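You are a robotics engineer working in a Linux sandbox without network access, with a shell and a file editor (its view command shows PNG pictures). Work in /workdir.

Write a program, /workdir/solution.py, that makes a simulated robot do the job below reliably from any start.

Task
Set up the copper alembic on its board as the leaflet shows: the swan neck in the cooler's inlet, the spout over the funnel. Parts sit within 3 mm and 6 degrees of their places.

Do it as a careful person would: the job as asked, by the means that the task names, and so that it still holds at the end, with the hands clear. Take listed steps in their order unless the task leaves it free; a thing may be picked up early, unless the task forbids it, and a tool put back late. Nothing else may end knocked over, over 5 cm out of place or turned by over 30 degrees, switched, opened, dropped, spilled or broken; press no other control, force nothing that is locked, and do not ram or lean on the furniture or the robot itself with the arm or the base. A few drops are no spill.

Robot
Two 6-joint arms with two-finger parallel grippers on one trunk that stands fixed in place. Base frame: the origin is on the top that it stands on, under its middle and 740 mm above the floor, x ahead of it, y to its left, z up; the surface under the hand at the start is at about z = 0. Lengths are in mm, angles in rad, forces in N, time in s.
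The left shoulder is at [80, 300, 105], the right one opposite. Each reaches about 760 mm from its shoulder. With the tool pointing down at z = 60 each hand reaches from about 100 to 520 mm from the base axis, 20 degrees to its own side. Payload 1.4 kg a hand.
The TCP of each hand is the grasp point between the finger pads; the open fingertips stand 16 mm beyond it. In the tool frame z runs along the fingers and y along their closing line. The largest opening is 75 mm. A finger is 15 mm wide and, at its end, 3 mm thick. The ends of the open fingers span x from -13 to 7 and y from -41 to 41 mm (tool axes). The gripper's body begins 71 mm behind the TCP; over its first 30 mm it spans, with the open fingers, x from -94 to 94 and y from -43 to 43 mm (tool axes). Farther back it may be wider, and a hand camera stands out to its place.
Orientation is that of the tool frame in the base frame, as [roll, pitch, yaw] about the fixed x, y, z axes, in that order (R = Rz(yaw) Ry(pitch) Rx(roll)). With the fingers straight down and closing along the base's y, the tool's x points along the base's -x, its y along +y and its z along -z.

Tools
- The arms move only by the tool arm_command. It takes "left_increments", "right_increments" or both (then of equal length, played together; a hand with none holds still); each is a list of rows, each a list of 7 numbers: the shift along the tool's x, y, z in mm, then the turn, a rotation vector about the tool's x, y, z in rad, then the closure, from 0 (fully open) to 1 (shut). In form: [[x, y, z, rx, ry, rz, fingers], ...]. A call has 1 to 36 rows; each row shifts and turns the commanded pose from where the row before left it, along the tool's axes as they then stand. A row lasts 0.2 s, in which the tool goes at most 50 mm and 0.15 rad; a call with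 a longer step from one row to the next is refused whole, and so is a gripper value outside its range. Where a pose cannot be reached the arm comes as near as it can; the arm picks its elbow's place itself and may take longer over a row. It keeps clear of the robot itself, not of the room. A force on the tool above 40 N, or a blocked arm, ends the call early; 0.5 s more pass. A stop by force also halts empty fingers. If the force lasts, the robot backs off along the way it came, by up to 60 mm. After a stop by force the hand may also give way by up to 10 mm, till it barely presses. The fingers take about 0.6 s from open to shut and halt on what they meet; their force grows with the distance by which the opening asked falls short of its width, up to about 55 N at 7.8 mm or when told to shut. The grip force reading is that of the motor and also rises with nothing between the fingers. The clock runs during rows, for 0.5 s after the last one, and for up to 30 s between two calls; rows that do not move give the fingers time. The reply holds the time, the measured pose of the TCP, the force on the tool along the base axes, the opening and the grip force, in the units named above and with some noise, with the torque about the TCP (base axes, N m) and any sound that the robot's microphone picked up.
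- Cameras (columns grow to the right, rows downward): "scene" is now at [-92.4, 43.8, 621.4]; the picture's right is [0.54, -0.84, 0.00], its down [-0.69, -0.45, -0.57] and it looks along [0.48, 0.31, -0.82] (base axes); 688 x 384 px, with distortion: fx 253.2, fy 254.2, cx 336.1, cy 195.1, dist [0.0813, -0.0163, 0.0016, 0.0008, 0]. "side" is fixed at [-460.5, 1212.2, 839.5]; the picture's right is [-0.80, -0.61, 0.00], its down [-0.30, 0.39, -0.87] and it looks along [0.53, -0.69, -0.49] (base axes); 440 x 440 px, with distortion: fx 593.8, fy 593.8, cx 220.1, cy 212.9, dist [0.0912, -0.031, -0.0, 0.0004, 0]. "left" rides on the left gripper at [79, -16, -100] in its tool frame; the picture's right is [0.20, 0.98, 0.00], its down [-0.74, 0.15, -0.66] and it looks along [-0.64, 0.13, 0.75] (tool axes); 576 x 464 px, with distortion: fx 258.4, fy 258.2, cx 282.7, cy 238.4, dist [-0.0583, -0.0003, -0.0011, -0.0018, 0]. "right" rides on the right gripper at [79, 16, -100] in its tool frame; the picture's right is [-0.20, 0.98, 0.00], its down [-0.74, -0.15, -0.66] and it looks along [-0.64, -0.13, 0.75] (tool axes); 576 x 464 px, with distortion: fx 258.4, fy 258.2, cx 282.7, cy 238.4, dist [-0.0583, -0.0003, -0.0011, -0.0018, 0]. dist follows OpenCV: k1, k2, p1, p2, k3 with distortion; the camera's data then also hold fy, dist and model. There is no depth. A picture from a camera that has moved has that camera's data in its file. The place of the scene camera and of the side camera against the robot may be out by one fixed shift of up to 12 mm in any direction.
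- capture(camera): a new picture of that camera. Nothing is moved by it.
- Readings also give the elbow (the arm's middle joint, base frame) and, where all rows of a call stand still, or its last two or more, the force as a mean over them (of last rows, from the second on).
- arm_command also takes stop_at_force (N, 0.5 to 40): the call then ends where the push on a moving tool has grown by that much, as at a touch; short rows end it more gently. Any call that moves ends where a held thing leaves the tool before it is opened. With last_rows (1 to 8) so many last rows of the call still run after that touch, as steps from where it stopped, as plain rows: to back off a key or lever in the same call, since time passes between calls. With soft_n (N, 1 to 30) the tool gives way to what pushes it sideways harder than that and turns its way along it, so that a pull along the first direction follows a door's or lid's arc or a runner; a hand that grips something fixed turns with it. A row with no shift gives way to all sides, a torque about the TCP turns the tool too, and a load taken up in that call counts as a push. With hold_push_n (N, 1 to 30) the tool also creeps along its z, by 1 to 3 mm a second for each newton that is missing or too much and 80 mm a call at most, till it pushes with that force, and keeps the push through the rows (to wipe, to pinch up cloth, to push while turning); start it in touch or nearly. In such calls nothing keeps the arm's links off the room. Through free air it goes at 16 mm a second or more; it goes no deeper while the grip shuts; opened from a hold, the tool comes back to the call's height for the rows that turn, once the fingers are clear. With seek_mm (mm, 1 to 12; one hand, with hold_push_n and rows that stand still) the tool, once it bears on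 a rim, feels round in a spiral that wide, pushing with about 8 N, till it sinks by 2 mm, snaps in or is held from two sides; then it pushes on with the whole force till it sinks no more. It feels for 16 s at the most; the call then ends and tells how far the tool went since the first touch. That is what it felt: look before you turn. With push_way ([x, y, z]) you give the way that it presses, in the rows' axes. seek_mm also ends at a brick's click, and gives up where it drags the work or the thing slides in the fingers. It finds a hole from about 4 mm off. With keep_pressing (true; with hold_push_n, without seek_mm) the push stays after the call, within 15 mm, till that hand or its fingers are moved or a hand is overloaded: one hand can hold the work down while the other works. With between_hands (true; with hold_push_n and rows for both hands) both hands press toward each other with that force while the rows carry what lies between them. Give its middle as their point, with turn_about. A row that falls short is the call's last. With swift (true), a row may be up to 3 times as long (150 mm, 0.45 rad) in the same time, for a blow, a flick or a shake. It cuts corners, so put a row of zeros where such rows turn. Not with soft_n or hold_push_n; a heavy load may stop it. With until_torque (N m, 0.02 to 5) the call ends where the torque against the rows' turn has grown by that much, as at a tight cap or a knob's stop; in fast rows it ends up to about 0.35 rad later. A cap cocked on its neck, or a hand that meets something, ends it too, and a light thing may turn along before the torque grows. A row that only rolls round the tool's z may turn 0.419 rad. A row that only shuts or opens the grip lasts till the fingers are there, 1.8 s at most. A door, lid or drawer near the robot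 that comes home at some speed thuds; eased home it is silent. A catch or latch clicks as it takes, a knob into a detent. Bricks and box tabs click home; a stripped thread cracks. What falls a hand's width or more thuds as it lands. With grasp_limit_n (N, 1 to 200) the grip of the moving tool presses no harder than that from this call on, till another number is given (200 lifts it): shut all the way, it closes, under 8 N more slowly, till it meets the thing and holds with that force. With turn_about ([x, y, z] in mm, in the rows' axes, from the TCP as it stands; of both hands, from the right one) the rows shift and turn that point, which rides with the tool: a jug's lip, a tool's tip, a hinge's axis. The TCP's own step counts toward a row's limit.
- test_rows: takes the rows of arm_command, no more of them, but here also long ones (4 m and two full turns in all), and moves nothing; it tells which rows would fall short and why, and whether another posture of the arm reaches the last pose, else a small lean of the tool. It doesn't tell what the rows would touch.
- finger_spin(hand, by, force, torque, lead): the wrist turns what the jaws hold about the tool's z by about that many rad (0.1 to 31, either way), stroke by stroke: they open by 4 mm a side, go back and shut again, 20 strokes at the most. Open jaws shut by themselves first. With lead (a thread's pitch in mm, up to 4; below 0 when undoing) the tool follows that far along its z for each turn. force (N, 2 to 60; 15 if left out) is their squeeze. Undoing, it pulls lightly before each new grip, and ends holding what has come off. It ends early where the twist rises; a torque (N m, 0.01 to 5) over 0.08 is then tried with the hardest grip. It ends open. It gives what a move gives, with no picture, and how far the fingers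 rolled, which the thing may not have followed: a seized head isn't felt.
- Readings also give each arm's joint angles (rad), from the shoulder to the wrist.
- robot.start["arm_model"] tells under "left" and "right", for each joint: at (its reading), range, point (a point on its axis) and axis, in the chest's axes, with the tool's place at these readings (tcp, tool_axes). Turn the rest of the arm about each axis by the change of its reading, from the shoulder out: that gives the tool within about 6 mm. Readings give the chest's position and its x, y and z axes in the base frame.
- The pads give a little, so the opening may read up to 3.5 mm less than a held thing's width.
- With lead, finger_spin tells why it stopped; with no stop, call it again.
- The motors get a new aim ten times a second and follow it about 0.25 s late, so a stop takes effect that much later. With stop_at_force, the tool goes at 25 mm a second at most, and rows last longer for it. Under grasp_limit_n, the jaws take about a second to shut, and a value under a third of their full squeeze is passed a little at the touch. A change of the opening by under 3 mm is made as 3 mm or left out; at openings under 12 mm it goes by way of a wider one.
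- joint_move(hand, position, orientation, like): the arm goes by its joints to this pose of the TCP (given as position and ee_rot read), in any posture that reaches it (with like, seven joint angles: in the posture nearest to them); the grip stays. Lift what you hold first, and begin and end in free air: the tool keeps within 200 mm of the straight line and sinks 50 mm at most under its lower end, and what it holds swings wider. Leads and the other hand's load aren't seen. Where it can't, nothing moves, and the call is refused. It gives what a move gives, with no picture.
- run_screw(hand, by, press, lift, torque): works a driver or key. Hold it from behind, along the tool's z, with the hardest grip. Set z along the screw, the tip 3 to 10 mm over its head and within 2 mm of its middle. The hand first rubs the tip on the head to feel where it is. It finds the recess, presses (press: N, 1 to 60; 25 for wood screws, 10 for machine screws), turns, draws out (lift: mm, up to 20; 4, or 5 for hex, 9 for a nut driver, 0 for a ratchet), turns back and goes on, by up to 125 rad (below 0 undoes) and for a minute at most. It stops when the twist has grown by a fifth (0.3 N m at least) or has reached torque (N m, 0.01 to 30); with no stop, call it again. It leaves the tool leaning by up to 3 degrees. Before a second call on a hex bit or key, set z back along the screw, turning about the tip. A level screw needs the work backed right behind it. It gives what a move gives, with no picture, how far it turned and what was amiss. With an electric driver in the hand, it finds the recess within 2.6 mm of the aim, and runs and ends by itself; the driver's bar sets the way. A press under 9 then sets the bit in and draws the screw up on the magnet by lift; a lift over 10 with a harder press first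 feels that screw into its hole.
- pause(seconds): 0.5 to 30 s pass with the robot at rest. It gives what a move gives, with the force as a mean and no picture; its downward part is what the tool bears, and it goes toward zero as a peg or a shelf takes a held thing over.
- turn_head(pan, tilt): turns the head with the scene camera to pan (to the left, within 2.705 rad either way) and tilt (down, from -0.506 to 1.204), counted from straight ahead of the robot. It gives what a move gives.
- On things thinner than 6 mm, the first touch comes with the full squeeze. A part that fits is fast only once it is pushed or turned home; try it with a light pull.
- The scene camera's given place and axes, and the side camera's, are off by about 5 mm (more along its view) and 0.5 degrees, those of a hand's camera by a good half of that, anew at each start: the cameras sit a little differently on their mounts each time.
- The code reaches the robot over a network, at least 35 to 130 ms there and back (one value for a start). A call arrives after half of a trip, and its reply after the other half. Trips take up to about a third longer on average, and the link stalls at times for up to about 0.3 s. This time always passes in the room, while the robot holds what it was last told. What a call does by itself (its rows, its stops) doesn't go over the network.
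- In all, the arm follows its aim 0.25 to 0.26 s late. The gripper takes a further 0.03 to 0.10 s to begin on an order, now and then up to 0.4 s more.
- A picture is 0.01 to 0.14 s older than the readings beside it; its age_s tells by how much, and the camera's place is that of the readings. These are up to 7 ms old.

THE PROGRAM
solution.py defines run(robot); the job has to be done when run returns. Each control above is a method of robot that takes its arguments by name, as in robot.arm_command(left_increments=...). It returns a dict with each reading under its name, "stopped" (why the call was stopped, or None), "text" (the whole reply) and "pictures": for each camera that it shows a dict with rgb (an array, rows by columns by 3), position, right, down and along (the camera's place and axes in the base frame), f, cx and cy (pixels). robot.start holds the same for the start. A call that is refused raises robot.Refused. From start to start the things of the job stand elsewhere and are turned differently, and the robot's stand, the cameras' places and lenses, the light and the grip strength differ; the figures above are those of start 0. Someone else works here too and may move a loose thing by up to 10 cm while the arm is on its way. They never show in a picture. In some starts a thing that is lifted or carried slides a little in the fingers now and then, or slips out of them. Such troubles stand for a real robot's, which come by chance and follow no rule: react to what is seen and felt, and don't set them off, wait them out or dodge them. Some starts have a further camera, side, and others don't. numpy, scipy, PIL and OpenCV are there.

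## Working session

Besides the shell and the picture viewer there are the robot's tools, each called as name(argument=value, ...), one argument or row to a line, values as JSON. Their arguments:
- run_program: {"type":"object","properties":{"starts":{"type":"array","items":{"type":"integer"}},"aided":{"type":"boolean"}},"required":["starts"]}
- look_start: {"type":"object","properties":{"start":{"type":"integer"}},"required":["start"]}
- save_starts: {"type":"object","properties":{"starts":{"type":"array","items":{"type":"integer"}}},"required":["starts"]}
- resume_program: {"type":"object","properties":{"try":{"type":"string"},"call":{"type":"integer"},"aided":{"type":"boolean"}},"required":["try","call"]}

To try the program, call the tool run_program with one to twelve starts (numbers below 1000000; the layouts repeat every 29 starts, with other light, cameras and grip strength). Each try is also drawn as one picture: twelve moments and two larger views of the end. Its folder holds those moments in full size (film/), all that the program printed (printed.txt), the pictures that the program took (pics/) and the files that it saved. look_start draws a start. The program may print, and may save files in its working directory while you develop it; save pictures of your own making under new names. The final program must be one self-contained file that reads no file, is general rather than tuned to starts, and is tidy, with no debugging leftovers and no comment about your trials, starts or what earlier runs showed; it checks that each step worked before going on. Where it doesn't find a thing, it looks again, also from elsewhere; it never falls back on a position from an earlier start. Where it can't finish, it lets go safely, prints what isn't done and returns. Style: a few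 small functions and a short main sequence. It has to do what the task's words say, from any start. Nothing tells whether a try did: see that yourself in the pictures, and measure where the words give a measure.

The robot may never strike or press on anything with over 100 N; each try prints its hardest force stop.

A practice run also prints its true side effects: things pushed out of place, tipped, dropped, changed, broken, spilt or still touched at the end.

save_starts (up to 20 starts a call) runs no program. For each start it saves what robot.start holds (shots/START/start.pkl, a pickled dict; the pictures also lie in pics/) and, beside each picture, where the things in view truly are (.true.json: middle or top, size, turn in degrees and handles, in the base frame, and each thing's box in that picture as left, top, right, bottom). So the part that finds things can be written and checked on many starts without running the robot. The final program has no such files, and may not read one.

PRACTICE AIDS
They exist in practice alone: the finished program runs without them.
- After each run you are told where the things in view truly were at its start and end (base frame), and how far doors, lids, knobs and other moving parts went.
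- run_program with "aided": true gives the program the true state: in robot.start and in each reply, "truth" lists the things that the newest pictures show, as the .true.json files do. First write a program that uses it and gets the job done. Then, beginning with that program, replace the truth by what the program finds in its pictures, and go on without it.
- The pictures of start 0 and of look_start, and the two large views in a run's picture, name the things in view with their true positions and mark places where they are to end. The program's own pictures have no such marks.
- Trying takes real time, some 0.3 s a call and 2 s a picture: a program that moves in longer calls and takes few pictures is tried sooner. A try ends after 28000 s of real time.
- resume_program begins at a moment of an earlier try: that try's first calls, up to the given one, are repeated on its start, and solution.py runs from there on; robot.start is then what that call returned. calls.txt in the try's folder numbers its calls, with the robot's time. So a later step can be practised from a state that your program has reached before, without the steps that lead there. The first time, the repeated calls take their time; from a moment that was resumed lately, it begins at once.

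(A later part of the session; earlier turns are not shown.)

run_program(
  starts=[19,5],
  aided=true,
)

```text
start 19: the program ran to its end; ended at 856 s after 611 calls; force stops 0; side effects: none; picture: runs/012_start19/film.png
truly, at the start (base frame, mm): still board middle [373.0, -78.0, 12.0], turned 93.0 degrees; spirit burner middle [121.0, 117.0, 26.0], turned 128.0 degrees; burner tripod middle [354.0, 133.0, 40.0], turned -89.0 degrees; copper pot middle [270.0, 255.0, 46.0], turned -174.0 degrees; herb sieve middle [252.0, 109.0, 21.0], turned -12.0 degrees; herb column middle [498.0, 220.0, 31.0], turned -59.0 degrees; cooler pillar middle [412.0, -409.0, 84.0], turned -94.0 degrees; receiver bottle middle [299.0, -526.0, 30.0], turned 26.0 degrees; small funnel middle [315.0, -326.0, 42.0], turned -124.0 degrees; coil cooler middle [185.0, -90.0, 50.0], turned 141.0 degrees; swan neck helmet middle [440.0, -365.0, 52.0], turned -69.0 degrees; still thermometer middle [281.0, -376.0, 58.0], turned -124.0 degrees; helmet rest middle [415.0, -354.0, 20.0], turned -94.0 degrees; glass rest middle [298.0, -351.0, 20.0], turned -124.0 degrees; stepped side middle [430.0, 415.0, 92.0], turned 180.0 degrees; stepped side middle [495.0, 415.0, 92.0], turned 180.0 degrees
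truly, at the end (base frame, mm): still board middle [373.0, -78.0, 12.0], turned 93.0 degrees; spirit burner middle [121.0, 116.0, 26.0], turned 128.0 degrees; burner tripod middle [355.0, 132.0, 40.0], turned -89.0 degrees; copper pot middle [272.0, 255.0, 46.0], turned -174.0 degrees; herb sieve middle [251.0, 109.0, 21.0], turned -12.0 degrees; herb column middle [499.0, 220.0, 31.0], turned -59.0 degrees; cooler pillar middle [412.0, -409.0, 84.0], turned -92.0 degrees; receiver bottle middle [300.0, -526.0, 30.0], turned 26.0 degrees; small funnel middle [315.0, -327.0, 42.0], turned -124.0 degrees; coil cooler middle [182.0, -89.0, 50.0], turned 147.0 degrees; swan neck helmet middle [440.0, -365.0, 52.0], turned -69.0 degrees; still thermometer middle [280.0, -376.0, 58.0], turned -124.0 degrees
burner right width 48.6 inhand [-0.97 -0.47  0.68  0.79 -3.01 -0.48]
  back [-0.79  0.62  0.  ]
tripod left width 15.0 inhand [-1.74  0.35 -2.15 -0.21 -0.51 -0.34]
  back [1.02 0.98 0.  ]
pot left width 55.7 inhand [-0.52  0.01  0.42 -0.2   0.5   0.25]
  back [-1.99  0.21  0.  ]
sieve left width 12.5 inhand [-0.88  0.31 -1.09  0.01  0.14 -0.01]
  back [-0.98 -0.21  0.  ]
column left width 50.9 inhand [-0.56  0.08 -0.61 -0.07 -0.07  0.02]
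  back [0.52 0.86 0.  ]
pillar right width 30.7 inhand [-0.76 -0.04 -0.96  0.09  0.27 -0.04]
  back [0. 0. 0.]
bottle right width 37.8 inhand [-1.12 -0.22 -1.05  0.04  0.25  0.11]
  back [ 0.9  -0.44  0.  ]
funnel right width 37.4 inhand [ 0.07  0.23  0.07  0.86 -1.39 -0.12]
  back [0.27 1.39 0.  ]
cooler left width 57.6 inhand [-0.91  0.24  0.72  0.85 -0.15  1.18]
  back [1.31 1.02 0.  ]
helmet right width 19.8 inhand [ 0.57 -0.04  0.68  0.43  0.43  0.31]
  back [ 0. -0.  0.]
thermometer right width 6.1 inhand [-0.61  0.01  0.26 -0.    0.    0.32]
  back [ 0.56 -0.83  0.  ]

start 5: the program crashed; ended at 548 s after 362 calls; force stops 0; side effects: none; picture: runs/012_start5/film.png
truly, at the start (base frame, mm): still board middle [329.0, 95.0, 12.0], turned -90.0 degrees; spirit burner middle [155.0, 112.0, 26.0], turned -58.0 degrees; burner tripod middle [252.0, 312.0, 40.0], turned -82.0 degrees; copper pot middle [127.0, 495.0, 46.0], turned 14.0 degrees; herb sieve middle [338.0, 440.0, 21.0], turned 139.0 degrees; herb column middle [453.0, 435.0, 31.0], turned 91.0 degrees; cooler pillar middle [387.0, -216.0, 84.0], turned -110.0 degrees; receiver bottle middle [370.0, -297.0, 30.0], turned 157.0 degrees; small funnel middle [140.0, -95.0, 42.0], turned -85.0 degrees; coil cooler middle [147.0, 2.0, 50.0], turned -177.0 degrees; swan neck helmet middle [227.0, -317.0, 30.0], turned -114.0 degrees; still thermometer middle [146.0, -155.0, 58.0], turned -85.0 degrees; helmet rest middle [406.0, -165.0, 20.0], turned -110.0 degrees; leaflet middle [614.0, 90.0, 133.0], turned -91.0 degrees; stepped side middle [430.0, 615.0, 92.0], turned 180.0 degrees; stepped side middle [495.0, 615.0, 92.0], turned 180.0 degrees
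truly, at the end (base frame, mm): still board middle [329.0, 95.0, 12.0], turned -90.0 degrees; spirit burner middle [155.0, 112.0, 26.0], turned -58.0 degrees; burner tripod middle [252.0, 312.0, 40.0], turned -82.0 degrees; copper pot middle [127.0, 497.0, 46.0], turned 13.0 degrees; herb sieve middle [338.0, 439.0, 21.0], turned 139.0 degrees; herb column middle [455.0, 435.0, 31.0], turned 92.0 degrees; cooler pillar middle [386.0, -216.0, 84.0], turned -111.0 degrees; receiver bottle middle [370.0, -299.0, 30.0], turned 156.0 degrees; small funnel middle [140.0, -95.0, 42.0], turned -85.0 degrees; coil cooler middle [147.0, 2.0, 50.0], turned -177.0 degrees; swan neck helmet middle [227.0, -317.0, 30.0], turned -114.0 degrees; still thermometer middle [146.0, -155.0, 58.0], turned -85.0 degrees
missing burner
missing burner
tripod left width 14.4 inhand [ 0.46  0.27  0.1  -0.16  0.    0.27]
  back [0. 0. 0.]
pot left width 55.2 inhand [-0.32  0.02 -0.18  0.06  0.59 -0.08]
  back [0.48 1.94 0.  ]
sieve left width 12.5 inhand [ 0.8   0.38 -1.42  0.04  0.27  0.18]
  back [-0.66  0.75  0.  ]
column left width 51.2 inhand [-0.91  0.11 -2.35 -0.08 -0.26  0.17]
  back [-0.03 -2.    0.  ]
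pillar right width 30.8 inhand [-0.5  -0.19 -1.09  1.02  0.42 -0.68]
  back [ 0.34 -0.94  0.  ]
bottle right width 38.9 inhand [-1.54 -0.48 -0.88 -0.15  0.91  0.17]
Traceback (most recent call last):
  File "solution.py", line 1286, in run
    a.travel(PARKED);spy.capture(camera='scene');print('  back',to_twist(inv(here)@spy.truth[n])[:3])
    ~~~~~~~~^^^^^^^^
  File "solution.py", line 886, in travel
    self.play(self.reading, links(self.hand, a + np.outer(share, b - a))[5])
    ~~~~~~~~~^^^^^^^^^^^^^^^^^^^^^^^^^^^^^^^^^^^^^^^^^^^^^^^^^^^^^^^^^^^^^^^
  File "solution.py", line 806, in play
    self.bench.order('arm_command', **{self.hand + '_increments': rows[i:i + 36]}, **options)
    ~~~~~~~~~~~~~~~~^^^^^^^^^^^^^^^^^^^^^^^^^^^^^^^^^^^^^^^^^^^^^^^^^^^^^^^^^^^^^^^^^^^^^^^^^
  File "solution.py", line 947, in order
    self.readings = getattr(self.robot, control)(**arguments)
                    ~~~~~~~~~~~~~~~~~~~~~~~~~~~~^^^^^^^^^^^^^
  File "solution.py", line 1226, in call
    r=getattr(s.r,name)(**k); s.calls+=1
Refused: row 1 steps farther than a row can; nothing moved
```

```bash
cd /workdir; ls; ls src dev runs; wc -l src/*.py dev/*.py
```

```text
dev
pics
runs
shots
solution.py
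src
start0
truth.pkl
dev:
__pycache__
aid.py
build.py
calib1.py
calib2.py
calib3.py
calib4.py
collect.py
est.py
ex.py
fing.py
fitall.py
geo.py
geo2.py
kin.py
mkV.py
plantest.py
rect.py
rep.py
replay.py
sheet.py
show.py
sol.py
vis.py

runs:
002_start1
004_start0
005_start0
006_start0
007_start0
008_start14
008_start17
008_start19
008_start26
009_start17
010_start0
010_start9
011_start17
011_start19
011_start26
012_start19
012_start5

src:
01_math.py
02_shapes.py
03_parts.py
04_kin.py
05_picture.py
06_fit.py
07_arm.py
08_bench.py
10_plan.py
11_handle.py
    93 src/01_math.py
   183 src/02_shapes.py
    82 src/03_parts.py
   109 src/04_kin.py
   159 src/05_picture.py
   122 src/06_fit.py
   160 src/07_arm.py
   115 src/08_bench.py
    87 src/10_plan.py
    81 src/11_handle.py
    49 dev/aid.py
     6 dev/build.py
    35 dev/calib1.py
    12 dev/calib2.py
     7 dev/calib3.py
    38 dev/calib4.py
    29 dev/collect.py
    81 dev/est.py
    48 dev/ex.py
    40 dev/fing.py
    22 dev/fitall.py
    32 dev/geo.py
    39 dev/geo2.py
    53 dev/kin.py
     6 dev/mkV.py
    18 dev/plantest.py
     8 dev/rect.py
    40 dev/rep.py
    39 dev/replay.py
     9 dev/sheet.py
    35 dev/show.py
  1201 dev/sol.py
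   185 dev/vis.py
  3223 total
```

```bash
cd /workdir; cat src/01_math.py src/02_shapes.py src/03_parts.py
```

```text
"""Assembles the copper alembic on its board.

The arms are calibrated against the board by their hand cameras, every part is found and followed by fitting
its shape to the edges in the pictures, and each is steered into its seat by sight, in the leaflet's order.
Lengths are in mm and angles in rad; poses are 4 x 4 matrices.
"""
from dataclasses import dataclass, field
from functools import cache, cached_property
from itertools import product

import cv2
import numpy as np
from scipy.linalg import block_diag
from scipy.ndimage import map_coordinates
from scipy.spatial import ConvexHull
from scipy.spatial.transform import Rotation

RANDOM = np.random.default_rng(0)


class Trouble(Exception):
    """A step that did not work."""


# ---------------------------------------------------------------- poses

def norm(v):
    return np.linalg.norm(v, axis=-1)


def unit(v):
    return v / (norm(v)[..., None] + 1e-12)


def wrap(angle, period=2 * np.pi):
    return (angle + period / 2) % period - period / 2


def pose(rotation=np.eye(3), position=(0, 0, 0)):
    T = np.eye(4)
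    T[:3, :3], T[:3, 3] = rotation, position
    return T


def shift(x=0., y=0., z=0.):
    return pose(position=(x, y, z))


def spin(axis, angle):
    """The turn about 'x', 'y' or 'z'; an array of angles gives an array of poses."""
    j, k = {'x': (1, 2), 'y': (2, 0), 'z': (0, 1)}[axis]
    T = np.tile(np.eye(4), np.shape(angle) + (1, 1))
    T[..., j, j] = T[..., k, k] = np.cos(angle)
    T[..., k, j], T[..., j, k] = np.sin(angle), -np.sin(angle)
    return T


def inv(T):
    return np.linalg.inv(T)


def apply(T, points):
    return np.asarray(points) @ np.swapaxes(T[..., :3, :3], -1, -2) + (T[:3, 3] if T.ndim == 2 else T[..., None, :3, 3])


def to_pose(twist):
    return pose(Rotation.from_rotvec(twist[3:]).as_matrix(), twist[:3])


def to_twist(T):
    return np.r_[T[:3, 3], Rotation.from_matrix(T[:3, :3]).as_rotvec()]


def adjoint(T):
    A = block_diag(T[:3, :3], T[:3, :3])
    A[:3, 3:] = np.cross(T[:3, 3], T[:3, :3].T).T
    return A


def heading(T):
    return np.arctan2(T[1, 0], T[0, 0])


def lean(T):
    return np.arccos(np.clip(T[..., 2, 2], -1, 1))


def between(A, B, count):
    """Poses on the straight way from A to B, without A."""
    twist = to_twist(inv(A) @ B)
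    return np.array([A @ to_pose(twist * k / count) for k in range(1, count + 1)])


# ---------------------------------------------------------------- shapes
# A shape gives the signed distance of points from it, points on its skin, and the edges that an eye sees on it.

POINT, TANGENT, OUTWARD, RIM, LABEL, WEIGHT, SHAPE = slice(0, 3), slice(3, 6), slice(6, 9), 9, 10, 11, 12


def spread(a, b, step):
    count = max(1, round(norm(b - a) / step))
    return a + np.outer((np.arange(count) + .5) / count, b - a)


def spokes(radius, step):
    angle = np.linspace(0, 2 * np.pi, max(8, int(2 * np.pi * radius / step)), endpoint=False)
    return np.c_[np.cos(angle), np.sin(angle), 0 * angle]


def line_distance(points, line):
    start, run = line[:-1], np.diff(line, axis=0)
    offset = points[..., None, :] - start
    share = np.clip((offset * run).sum(-1) / (run * run).sum(-1), 0, 1)
    return norm(offset - share[..., None] * run).min(-1)


def straight_edge(a, b, outward, rim, label, eye, step):
    tangent = unit(b - a)
    seen = max(norm(np.cross(tangent, unit(eye - a))), .05)
    points = spread(a, b, step / seen)
    rest = np.r_[tangent, outward, rim, label, min(1, norm(b - a) * seen / step)]
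    return np.c_[points, np.tile(rest, (len(points), 1))]


def round_edge(points, spoke, outward, rim, label):
    ones = np.ones(len(points))
    return np.c_[points, spoke[:, [1, 0, 2]] * (-1, 1, 0), outward, rim * ones, label * ones, ones]


class Lathe:
    """A solid of revolution about z. Its profile of (r, z) runs outwards along the bottom, up, and back."""

    def __init__(self, tone, profile):
        self.tone, self.profile = tone, np.array(profile, float)
        self.normals = unit(np.diff(self.profile, axis=0))[:, ::-1] * (1, -1)
        self.low, self.high = np.array([0, self.profile[:, 1].min() - 4]), self.profile.max(0) + 4

    @cached_property
    def table(self):
        grid = np.stack(np.meshgrid(*[np.arange(a, b + 1, .5) for a, b in zip(self.low, self.high)], indexing='ij'), -1)
        r, z, inside = grid[..., 0], grid[..., 1] + 1e-6, False
        for a, b in zip(self.profile, np.roll(self.profile, -1, 0)):
            if a[1] != b[1]:
                inside ^= ((a[1] > z) != (b[1] > z)) & (r < a[0] + (z - a[1]) * (b[0] - a[0]) / (b[1] - a[1]))
        return line_distance(grid, self.profile) * np.where(inside, -1, 1)

    def distance(self, points):
        flat = np.stack([np.hypot(points[..., 0], points[..., 1]), points[..., 2]], -1)
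        near = np.clip(flat, self.low, self.high)
        inner = map_coordinates(self.table, np.moveaxis((near - self.low) * 2, -1, 0), order=1)
        outer = norm(flat - near)
        return np.where(outer > 0, np.maximum(outer + 4, np.hypot(inner, outer)), inner)

    def skin(self, step):
        along = np.r_[0, np.cumsum(norm(np.diff(self.profile, axis=0)))]
        marks = np.arange(step / 2, along[-1], step)
        rings = zip(*[np.interp(marks, along, column) for column in self.profile.T])
        return np.vstack([spokes(r, step) * r + (0, 0, z) for r, z in rings])

    def edges(self, eye, step):
        found = []
        for i, (r, z) in enumerate(self.profile[1:-1]):
            spoke, (m, n) = spokes(r, step), self.normals[i:i + 2]
            points, below, above = spoke * r + (0, 0, z), spoke * m[0] + (0, 0, m[1]), spoke * n[0] + (0, 0, n[1])
            front = [((eye - points) * normal).sum(1) > 0 for normal in (below, above)]
            rim = (front[0] != front[1]) & (m[0] * n[1] > m[1] * n[0])
            crease = front[0] & front[1] & (m @ n < .8)
            found.append(round_edge(points, spoke, unit(below + above), rim, 2 * i + 1)[rim | crease])
        for i, (a, b, n) in enumerate(zip(self.profile, self.profile[1:], self.normals)):
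            cosine = (a[0] - n[1] * (eye[2] - a[1]) / n[0]) / (norm(eye[:2]) + 1e-6) if n[0] > .05 else 1
            for sign in (1, -1) if abs(cosine) < 1 else ():
                angle = np.arctan2(eye[1], eye[0]) + sign * np.arccos(cosine)
                lifted = [np.array([r * np.cos(angle), r * np.sin(angle), z]) for r, z in (a, b, n)]
                found.append(straight_edge(*lifted, 1, 2 * i, eye, step))
        return np.vstack(found)


class Pipe:
    """A round rod along a line of points."""

    def __init__(self, tone, radius, line):
        self.tone, self.radius, self.line = tone, radius, np.array(line, float)

    def distance(self, points):
        return line_distance(points, self.line) - self.radius

    def skin(self, step):
        middle = np.vstack([spread(a, b, step) for a, b in zip(self.line, self.line[1:])] + [self.line[-1:]])
        return np.vstack([middle + side * self.radius for side in np.r_[np.eye(3)[:2], -np.eye(3)[:2]]])

    def edges(self, eye, step):
        found = []
        for i, (a, b) in enumerate(zip(self.line, self.line[1:])):
            tangent = unit(b - a)
            toward = eye - a - (eye - a) @ tangent * tangent
            cosine = min(1, self.radius / norm(toward))
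            for sign in (1, -1):
                n = cosine * unit(toward) + sign * np.sqrt(1 - cosine ** 2) * np.cross(tangent, unit(toward))
                found.append(straight_edge(a + self.radius * n, b + self.radius * n, n, 1, i, eye, step))
        return np.vstack(found)


class Block:
    """The convex hull of some corners, with round holes (x, y, radius, depth) in its top."""

    def __init__(self, tone, corners, holes=()):
        hull = ConvexHull(corners)
        self.tone, self.holes, self.corners, self.top = tone, holes, hull.points, hull.points[:, 2].max()
        self.planes, normal = np.unique(hull.equations.round(6), axis=0), hull.equations[:, :3]
        self.lines = [(*hull.points[np.delete(hull.simplices[i], k)], normal[i], normal[j])
                      for i, neighbours in enumerate(hull.neighbors) for k, j in enumerate(neighbours)
                      if i < j and normal[i] @ normal[j] < .999]

    def distance(self, points):
        distance = (points @ self.planes[:, :3].T + self.planes[:, 3]).max(-1)
        for x, y, radius, depth in self.holes:
            distance = np.maximum(distance, np.minimum(radius - norm(points[..., :2] - (x, y)), points[..., 2] - self.top + depth))
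        return distance

    def skin(self, step):
        low, high = self.corners.min(0), self.corners.max(0)
        grid = np.stack(np.meshgrid(*[np.linspace(a, b, int((b - a) / step) + 2) for a, b in zip(low, high)]), -1).reshape(-1, 3)
        return grid[np.abs(self.distance(grid)) < .5]

    def edges(self, eye, step):
        found = [np.zeros((0, SHAPE))]
        for i, (a, b, m, n) in enumerate(self.lines):
            fronts = int((eye - a) @ m > 0) + int((eye - a) @ n > 0)
            if fronts:
                found.append(straight_edge(a, b, unit(m + n), fronts == 1, i, eye, 1.5 * step))
        for i, (x, y, radius, _) in enumerate(self.holes if eye[2] > self.top else ()):
            spoke = spokes(radius, step)
            found.append(round_edge(spoke * radius + (x, y, self.top), spoke, unit((0, 0, 1) - spoke), 0, 100 + i))
        return np.vstack(found)


def box(xs, ys, zs):
    return [(x, y, z) for x in xs for y in ys for z in zs]


class Body:
    """Shapes that move together."""

    def __init__(self, *shapes):
        self.shapes = shapes

    @cached_property
    def bounds(self):
        points = np.vstack([shape.corners if isinstance(shape, Block) else shape.skin(2) for shape in self.shapes])
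        return points.min(0) - 1, points.max(0) + 1

    @cached_property
    def middle(self):
        return sum(self.bounds) / 2

    @cached_property
    def radius(self):
        return norm(self.bounds[1] - self.middle)

    @cached_property
    def skin(self):
        return np.vstack([shape.skin(9) for shape in self.shapes])

    def distance(self, points, within=50):
        """Signed distances, exact only up to `within`."""
        distance = norm(points - np.clip(points, *self.bounds))
        near = distance <= within
        if near.any():
            distance[near] = np.min([shape.distance(points[near]) for shape in self.shapes], axis=0)
        return distance

    def edges(self, eye, step):
        found = [shape.edges(eye, step) for shape in self.shapes]
        return np.vstack([np.c_[edges, np.full(len(edges), i)] for i, edges in enumerate(found)])


# ---------------------------------------------------------------- the things of the job

@dataclass
class Grip:
    """Where the pads meet a part: their middle in its frame, the width there, and the opening to come with."""
    y: float
    z: float
    width: float
    opening: float = 75.
    merit: float = 1.


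@dataclass
class Kind:
    """A thing's shape and symmetry (0 if round); for a part also its seat, how deep it enters, its grips,
    and how it rests on the table (None if it cannot stand)."""
    body: Body
    symmetry: int = 1
    support: str = None
    seat: np.ndarray = None
    depth: float = 0.
    grips: tuple = ()
    squeeze: float = 40.
    rest: np.ndarray = field(default_factory=shift)
    feet: tuple = ((0, 0, 0),)


def turned(tone, *numbers):
    return Lathe(tone, np.reshape(numbers, (-1, 2)))


LEGS = [(42 * np.cos(angle), 42 * np.sin(angle)) for angle in np.radians([30, 150, 270])]
HOLES = [(-70, 20, 26, 8), (75, 20, 12.3, 14), (75, -37, 21, 8)] + [(x - 70, y + 20, 4.2, 10) for x, y in LEGS]
STEPS = [Block('pale', box((x - 8, x + 8), ys, (0, z))) for x in (0, 65)
         for ys, z in (((-93, -57), 160), ((-57, -7), 122), ((-7, 43), 84), ((43, 93), 46))]
PEGS = [Pipe('brass', 3, [(x, y, z), (x, y, z + 21)]) for x in (0, 65) for y, z in ((-75, 160), (-32, 122))]
PHIALS = [Pipe('phial', 14, [(x, y, 14), (x, y, 62)]) for x in (-185, -123, -61) for y in (0, 62, 124, 186)]

KINDS = {
    'board': Kind(Body(Block('wood', box((-135, 135), (-75, 75), (0, 23)), HOLES))),
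    'leaflet': Kind(Body(Block('paper', [(x, y + t, z) for x in (-210, 210) for t in (0, 3) for y, z in ((-96, 0), (39, 265))]))),
    'other kit': Kind(Body(*STEPS, *PEGS, *PHIALS)),
    'helmet rest': Kind(Body(Block('wood', box((-80, 80), (-33, 33), (0, 40)), [(55, 0, 12.3, 14), (-45, 0, 23, 14)]))),
    'glass rest': Kind(Body(Block('wood', box((-55, 55), (-25, 25), (0, 40)), [(-30, 0, 5, 30), (30, 0, 5, 34)]))),
    'burner': Kind(
        Body(turned('silver', 0, 0, 24, 0, 25, 1, 25, 26.5, 22.6, 31, 18, 33.6, 9, 37.4, 9, 43.2, 3.1, 45.8, 3.1, 50.6, 1, 52.6, 0, 52.6)),
        0, 'board', shift(-70, 20, 15), 8, (Grip(0, 28, 50, 70), Grip(0, 28, 50, 61, .5), Grip(0, 52.5, 18, 32, .25))),
    'tripod': Kind(
        Body(turned('dark', 32.6, 76, 32.6, 72.2, 47, 72.2, 47, 80, 32.6, 80, 32.6, 76), *[Pipe('dark', 3.3, [(x, y, 2), (x, y, 72)]) for x, y in LEGS]),
        3, 'board', shift(-70, 20, 13), 10, (Grip(39, 80, 16, 42), Grip(-39, 80, 16, 42)), feet=[(x, y, 0) for x, y in LEGS]),
    'pot': Kind(
        Body(turned('copper', 0, 0, 28, 0, 37, 6, 43.3, 14, 47.7, 24, 50, 36, 48, 48, 42.6, 58, 37, 66, 27.5, 71.2, 27.5, 92.4, 25.2, 92.4, 25.2, 10, 0, 10)),
        0, 'tripod', shift(z=76), 4, (Grip(0, 90, 55),)),
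    'sieve': Kind(
        Body(turned('brass', 0, 0, 24, 0, 24, 13.2, 27.9, 13.2, 27.9, 16.3, 2.9, 16.3, 2.9, 27.2, 6.8, 27.2, 6.8, 39, 5.4, 40.5, 0, 40.5)),
        0, 'pot', shift(z=79), 13, (Grip(0, 38, 14, 44),)),
    'column': Kind(
        Body(turned('copper', 0, 20, 29, 16, 29, 0, 32.5, 0, 32.5, 16, 26, 22, 26, 62, 23, 62, 23, 22, 0, 22)),
        0, 'pot', shift(z=78), 18, (Grip(0, 50, 52),)),
    'pillar': Kind(
        Body(turned('wood', 0, 0, 11.5, 0, 11.5, 14, 15.9, 14, 15.9, 21.3, 10.9, 32.7, 12.8, 58, 10.8, 83, 15.9, 92, 15.9, 103.7, 0, 103.7),
             turned('brass', 0, 103, 7.8, 103, 7.8, 114, 6.4, 116, 0, 116)),
        0, 'board', shift(75, 20, 9), 14, (Grip(0, 102, 32, 62),)),
    'bottle': Kind(
        Body(turned('blue', 0, 0, 20, 0, 20, 36.8, 9, 49, 9, 59.5, 6.1, 59.5, 6.1, 30, 0, 30)),
        0, 'board', shift(75, -37, 15), 8, (Grip(0, 32, 40, 68),)),
    'funnel': Kind(
        Body(turned('white', 0, 0, 4, 0, 4, 20, 9.2, 20, 9.2, 24, 18.9, 37, 18.9, 44.5, 17.1, 44.5, 17.1, 38, 2, 24, 0, 24)),
        0, 'bottle', shift(z=39.5), 20, (Grip(0, 44, 38, 64),), 20, None),
    'cooler': Kind(
        Body(turned('copper', 0, 0, 29.3, 0, 29.3, 80, 26.4, 80, 26.4, 14, 0, 14), turned('brass', 0, 82.3, 9, 82.3, 9, 100.3, 7, 100.3, 7, 85, 0, 85),
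             Pipe('brass', 2.6, [(0, -28, 22.7), (0, -53.5, 18.6), (0, -57.5, 13.6), (0, -57.5, 6)])),
        1, 'pillar', shift(z=104), 12, (Grip(0, 64, 58),)),
    'helmet': Kind(
        Body(turned('copper', 0, 0, 22, 0, 22, 14.5, 28.5, 14.5, 28.5, 28.7, 26.9, 36, 21.7, 44, 15.8, 50, 10.5, 53.3, 10.5, 65, 6.7, 65, 6.7, 10, 0, 10),
             Pipe('copper', 3.85, [(20, 0, 33.7), (41, 0, 53.3), (49, 0, 58.4), (58, 0, 58.9), (131, 0, 37), (139, 0, 33), (144, 0, 25.4), (145.5, 0, 20), (145.5, 0, -11)])),
        1, 'column', shift(z=47.5), 14, (Grip(0, 33, 57), Grip(0, 69, 21, 44)), rest=shift(z=2.2) @ spin('y', -.1), feet=[(0, 0, 0), (145, 0, -13)]),
    'thermometer': Kind(
        Body(turned('white', 0, 0, 3.7, 0, 3.7, 97, 2, 100, 0, 100), turned('red', 0, 32, 9, 32, 9, 46, 0, 46)),
        0, 'helmet', shift(z=33), 32, (Grip(0, 51, 18, 44), Grip(0, 68, 7.4, 40)), 15, None),
}
ORDER = ('burner', 'tripod', 'pot', 'sieve', 'column', 'pillar', 'bottle', 'funnel', 'cooler', 'helmet', 'thermometer')
```

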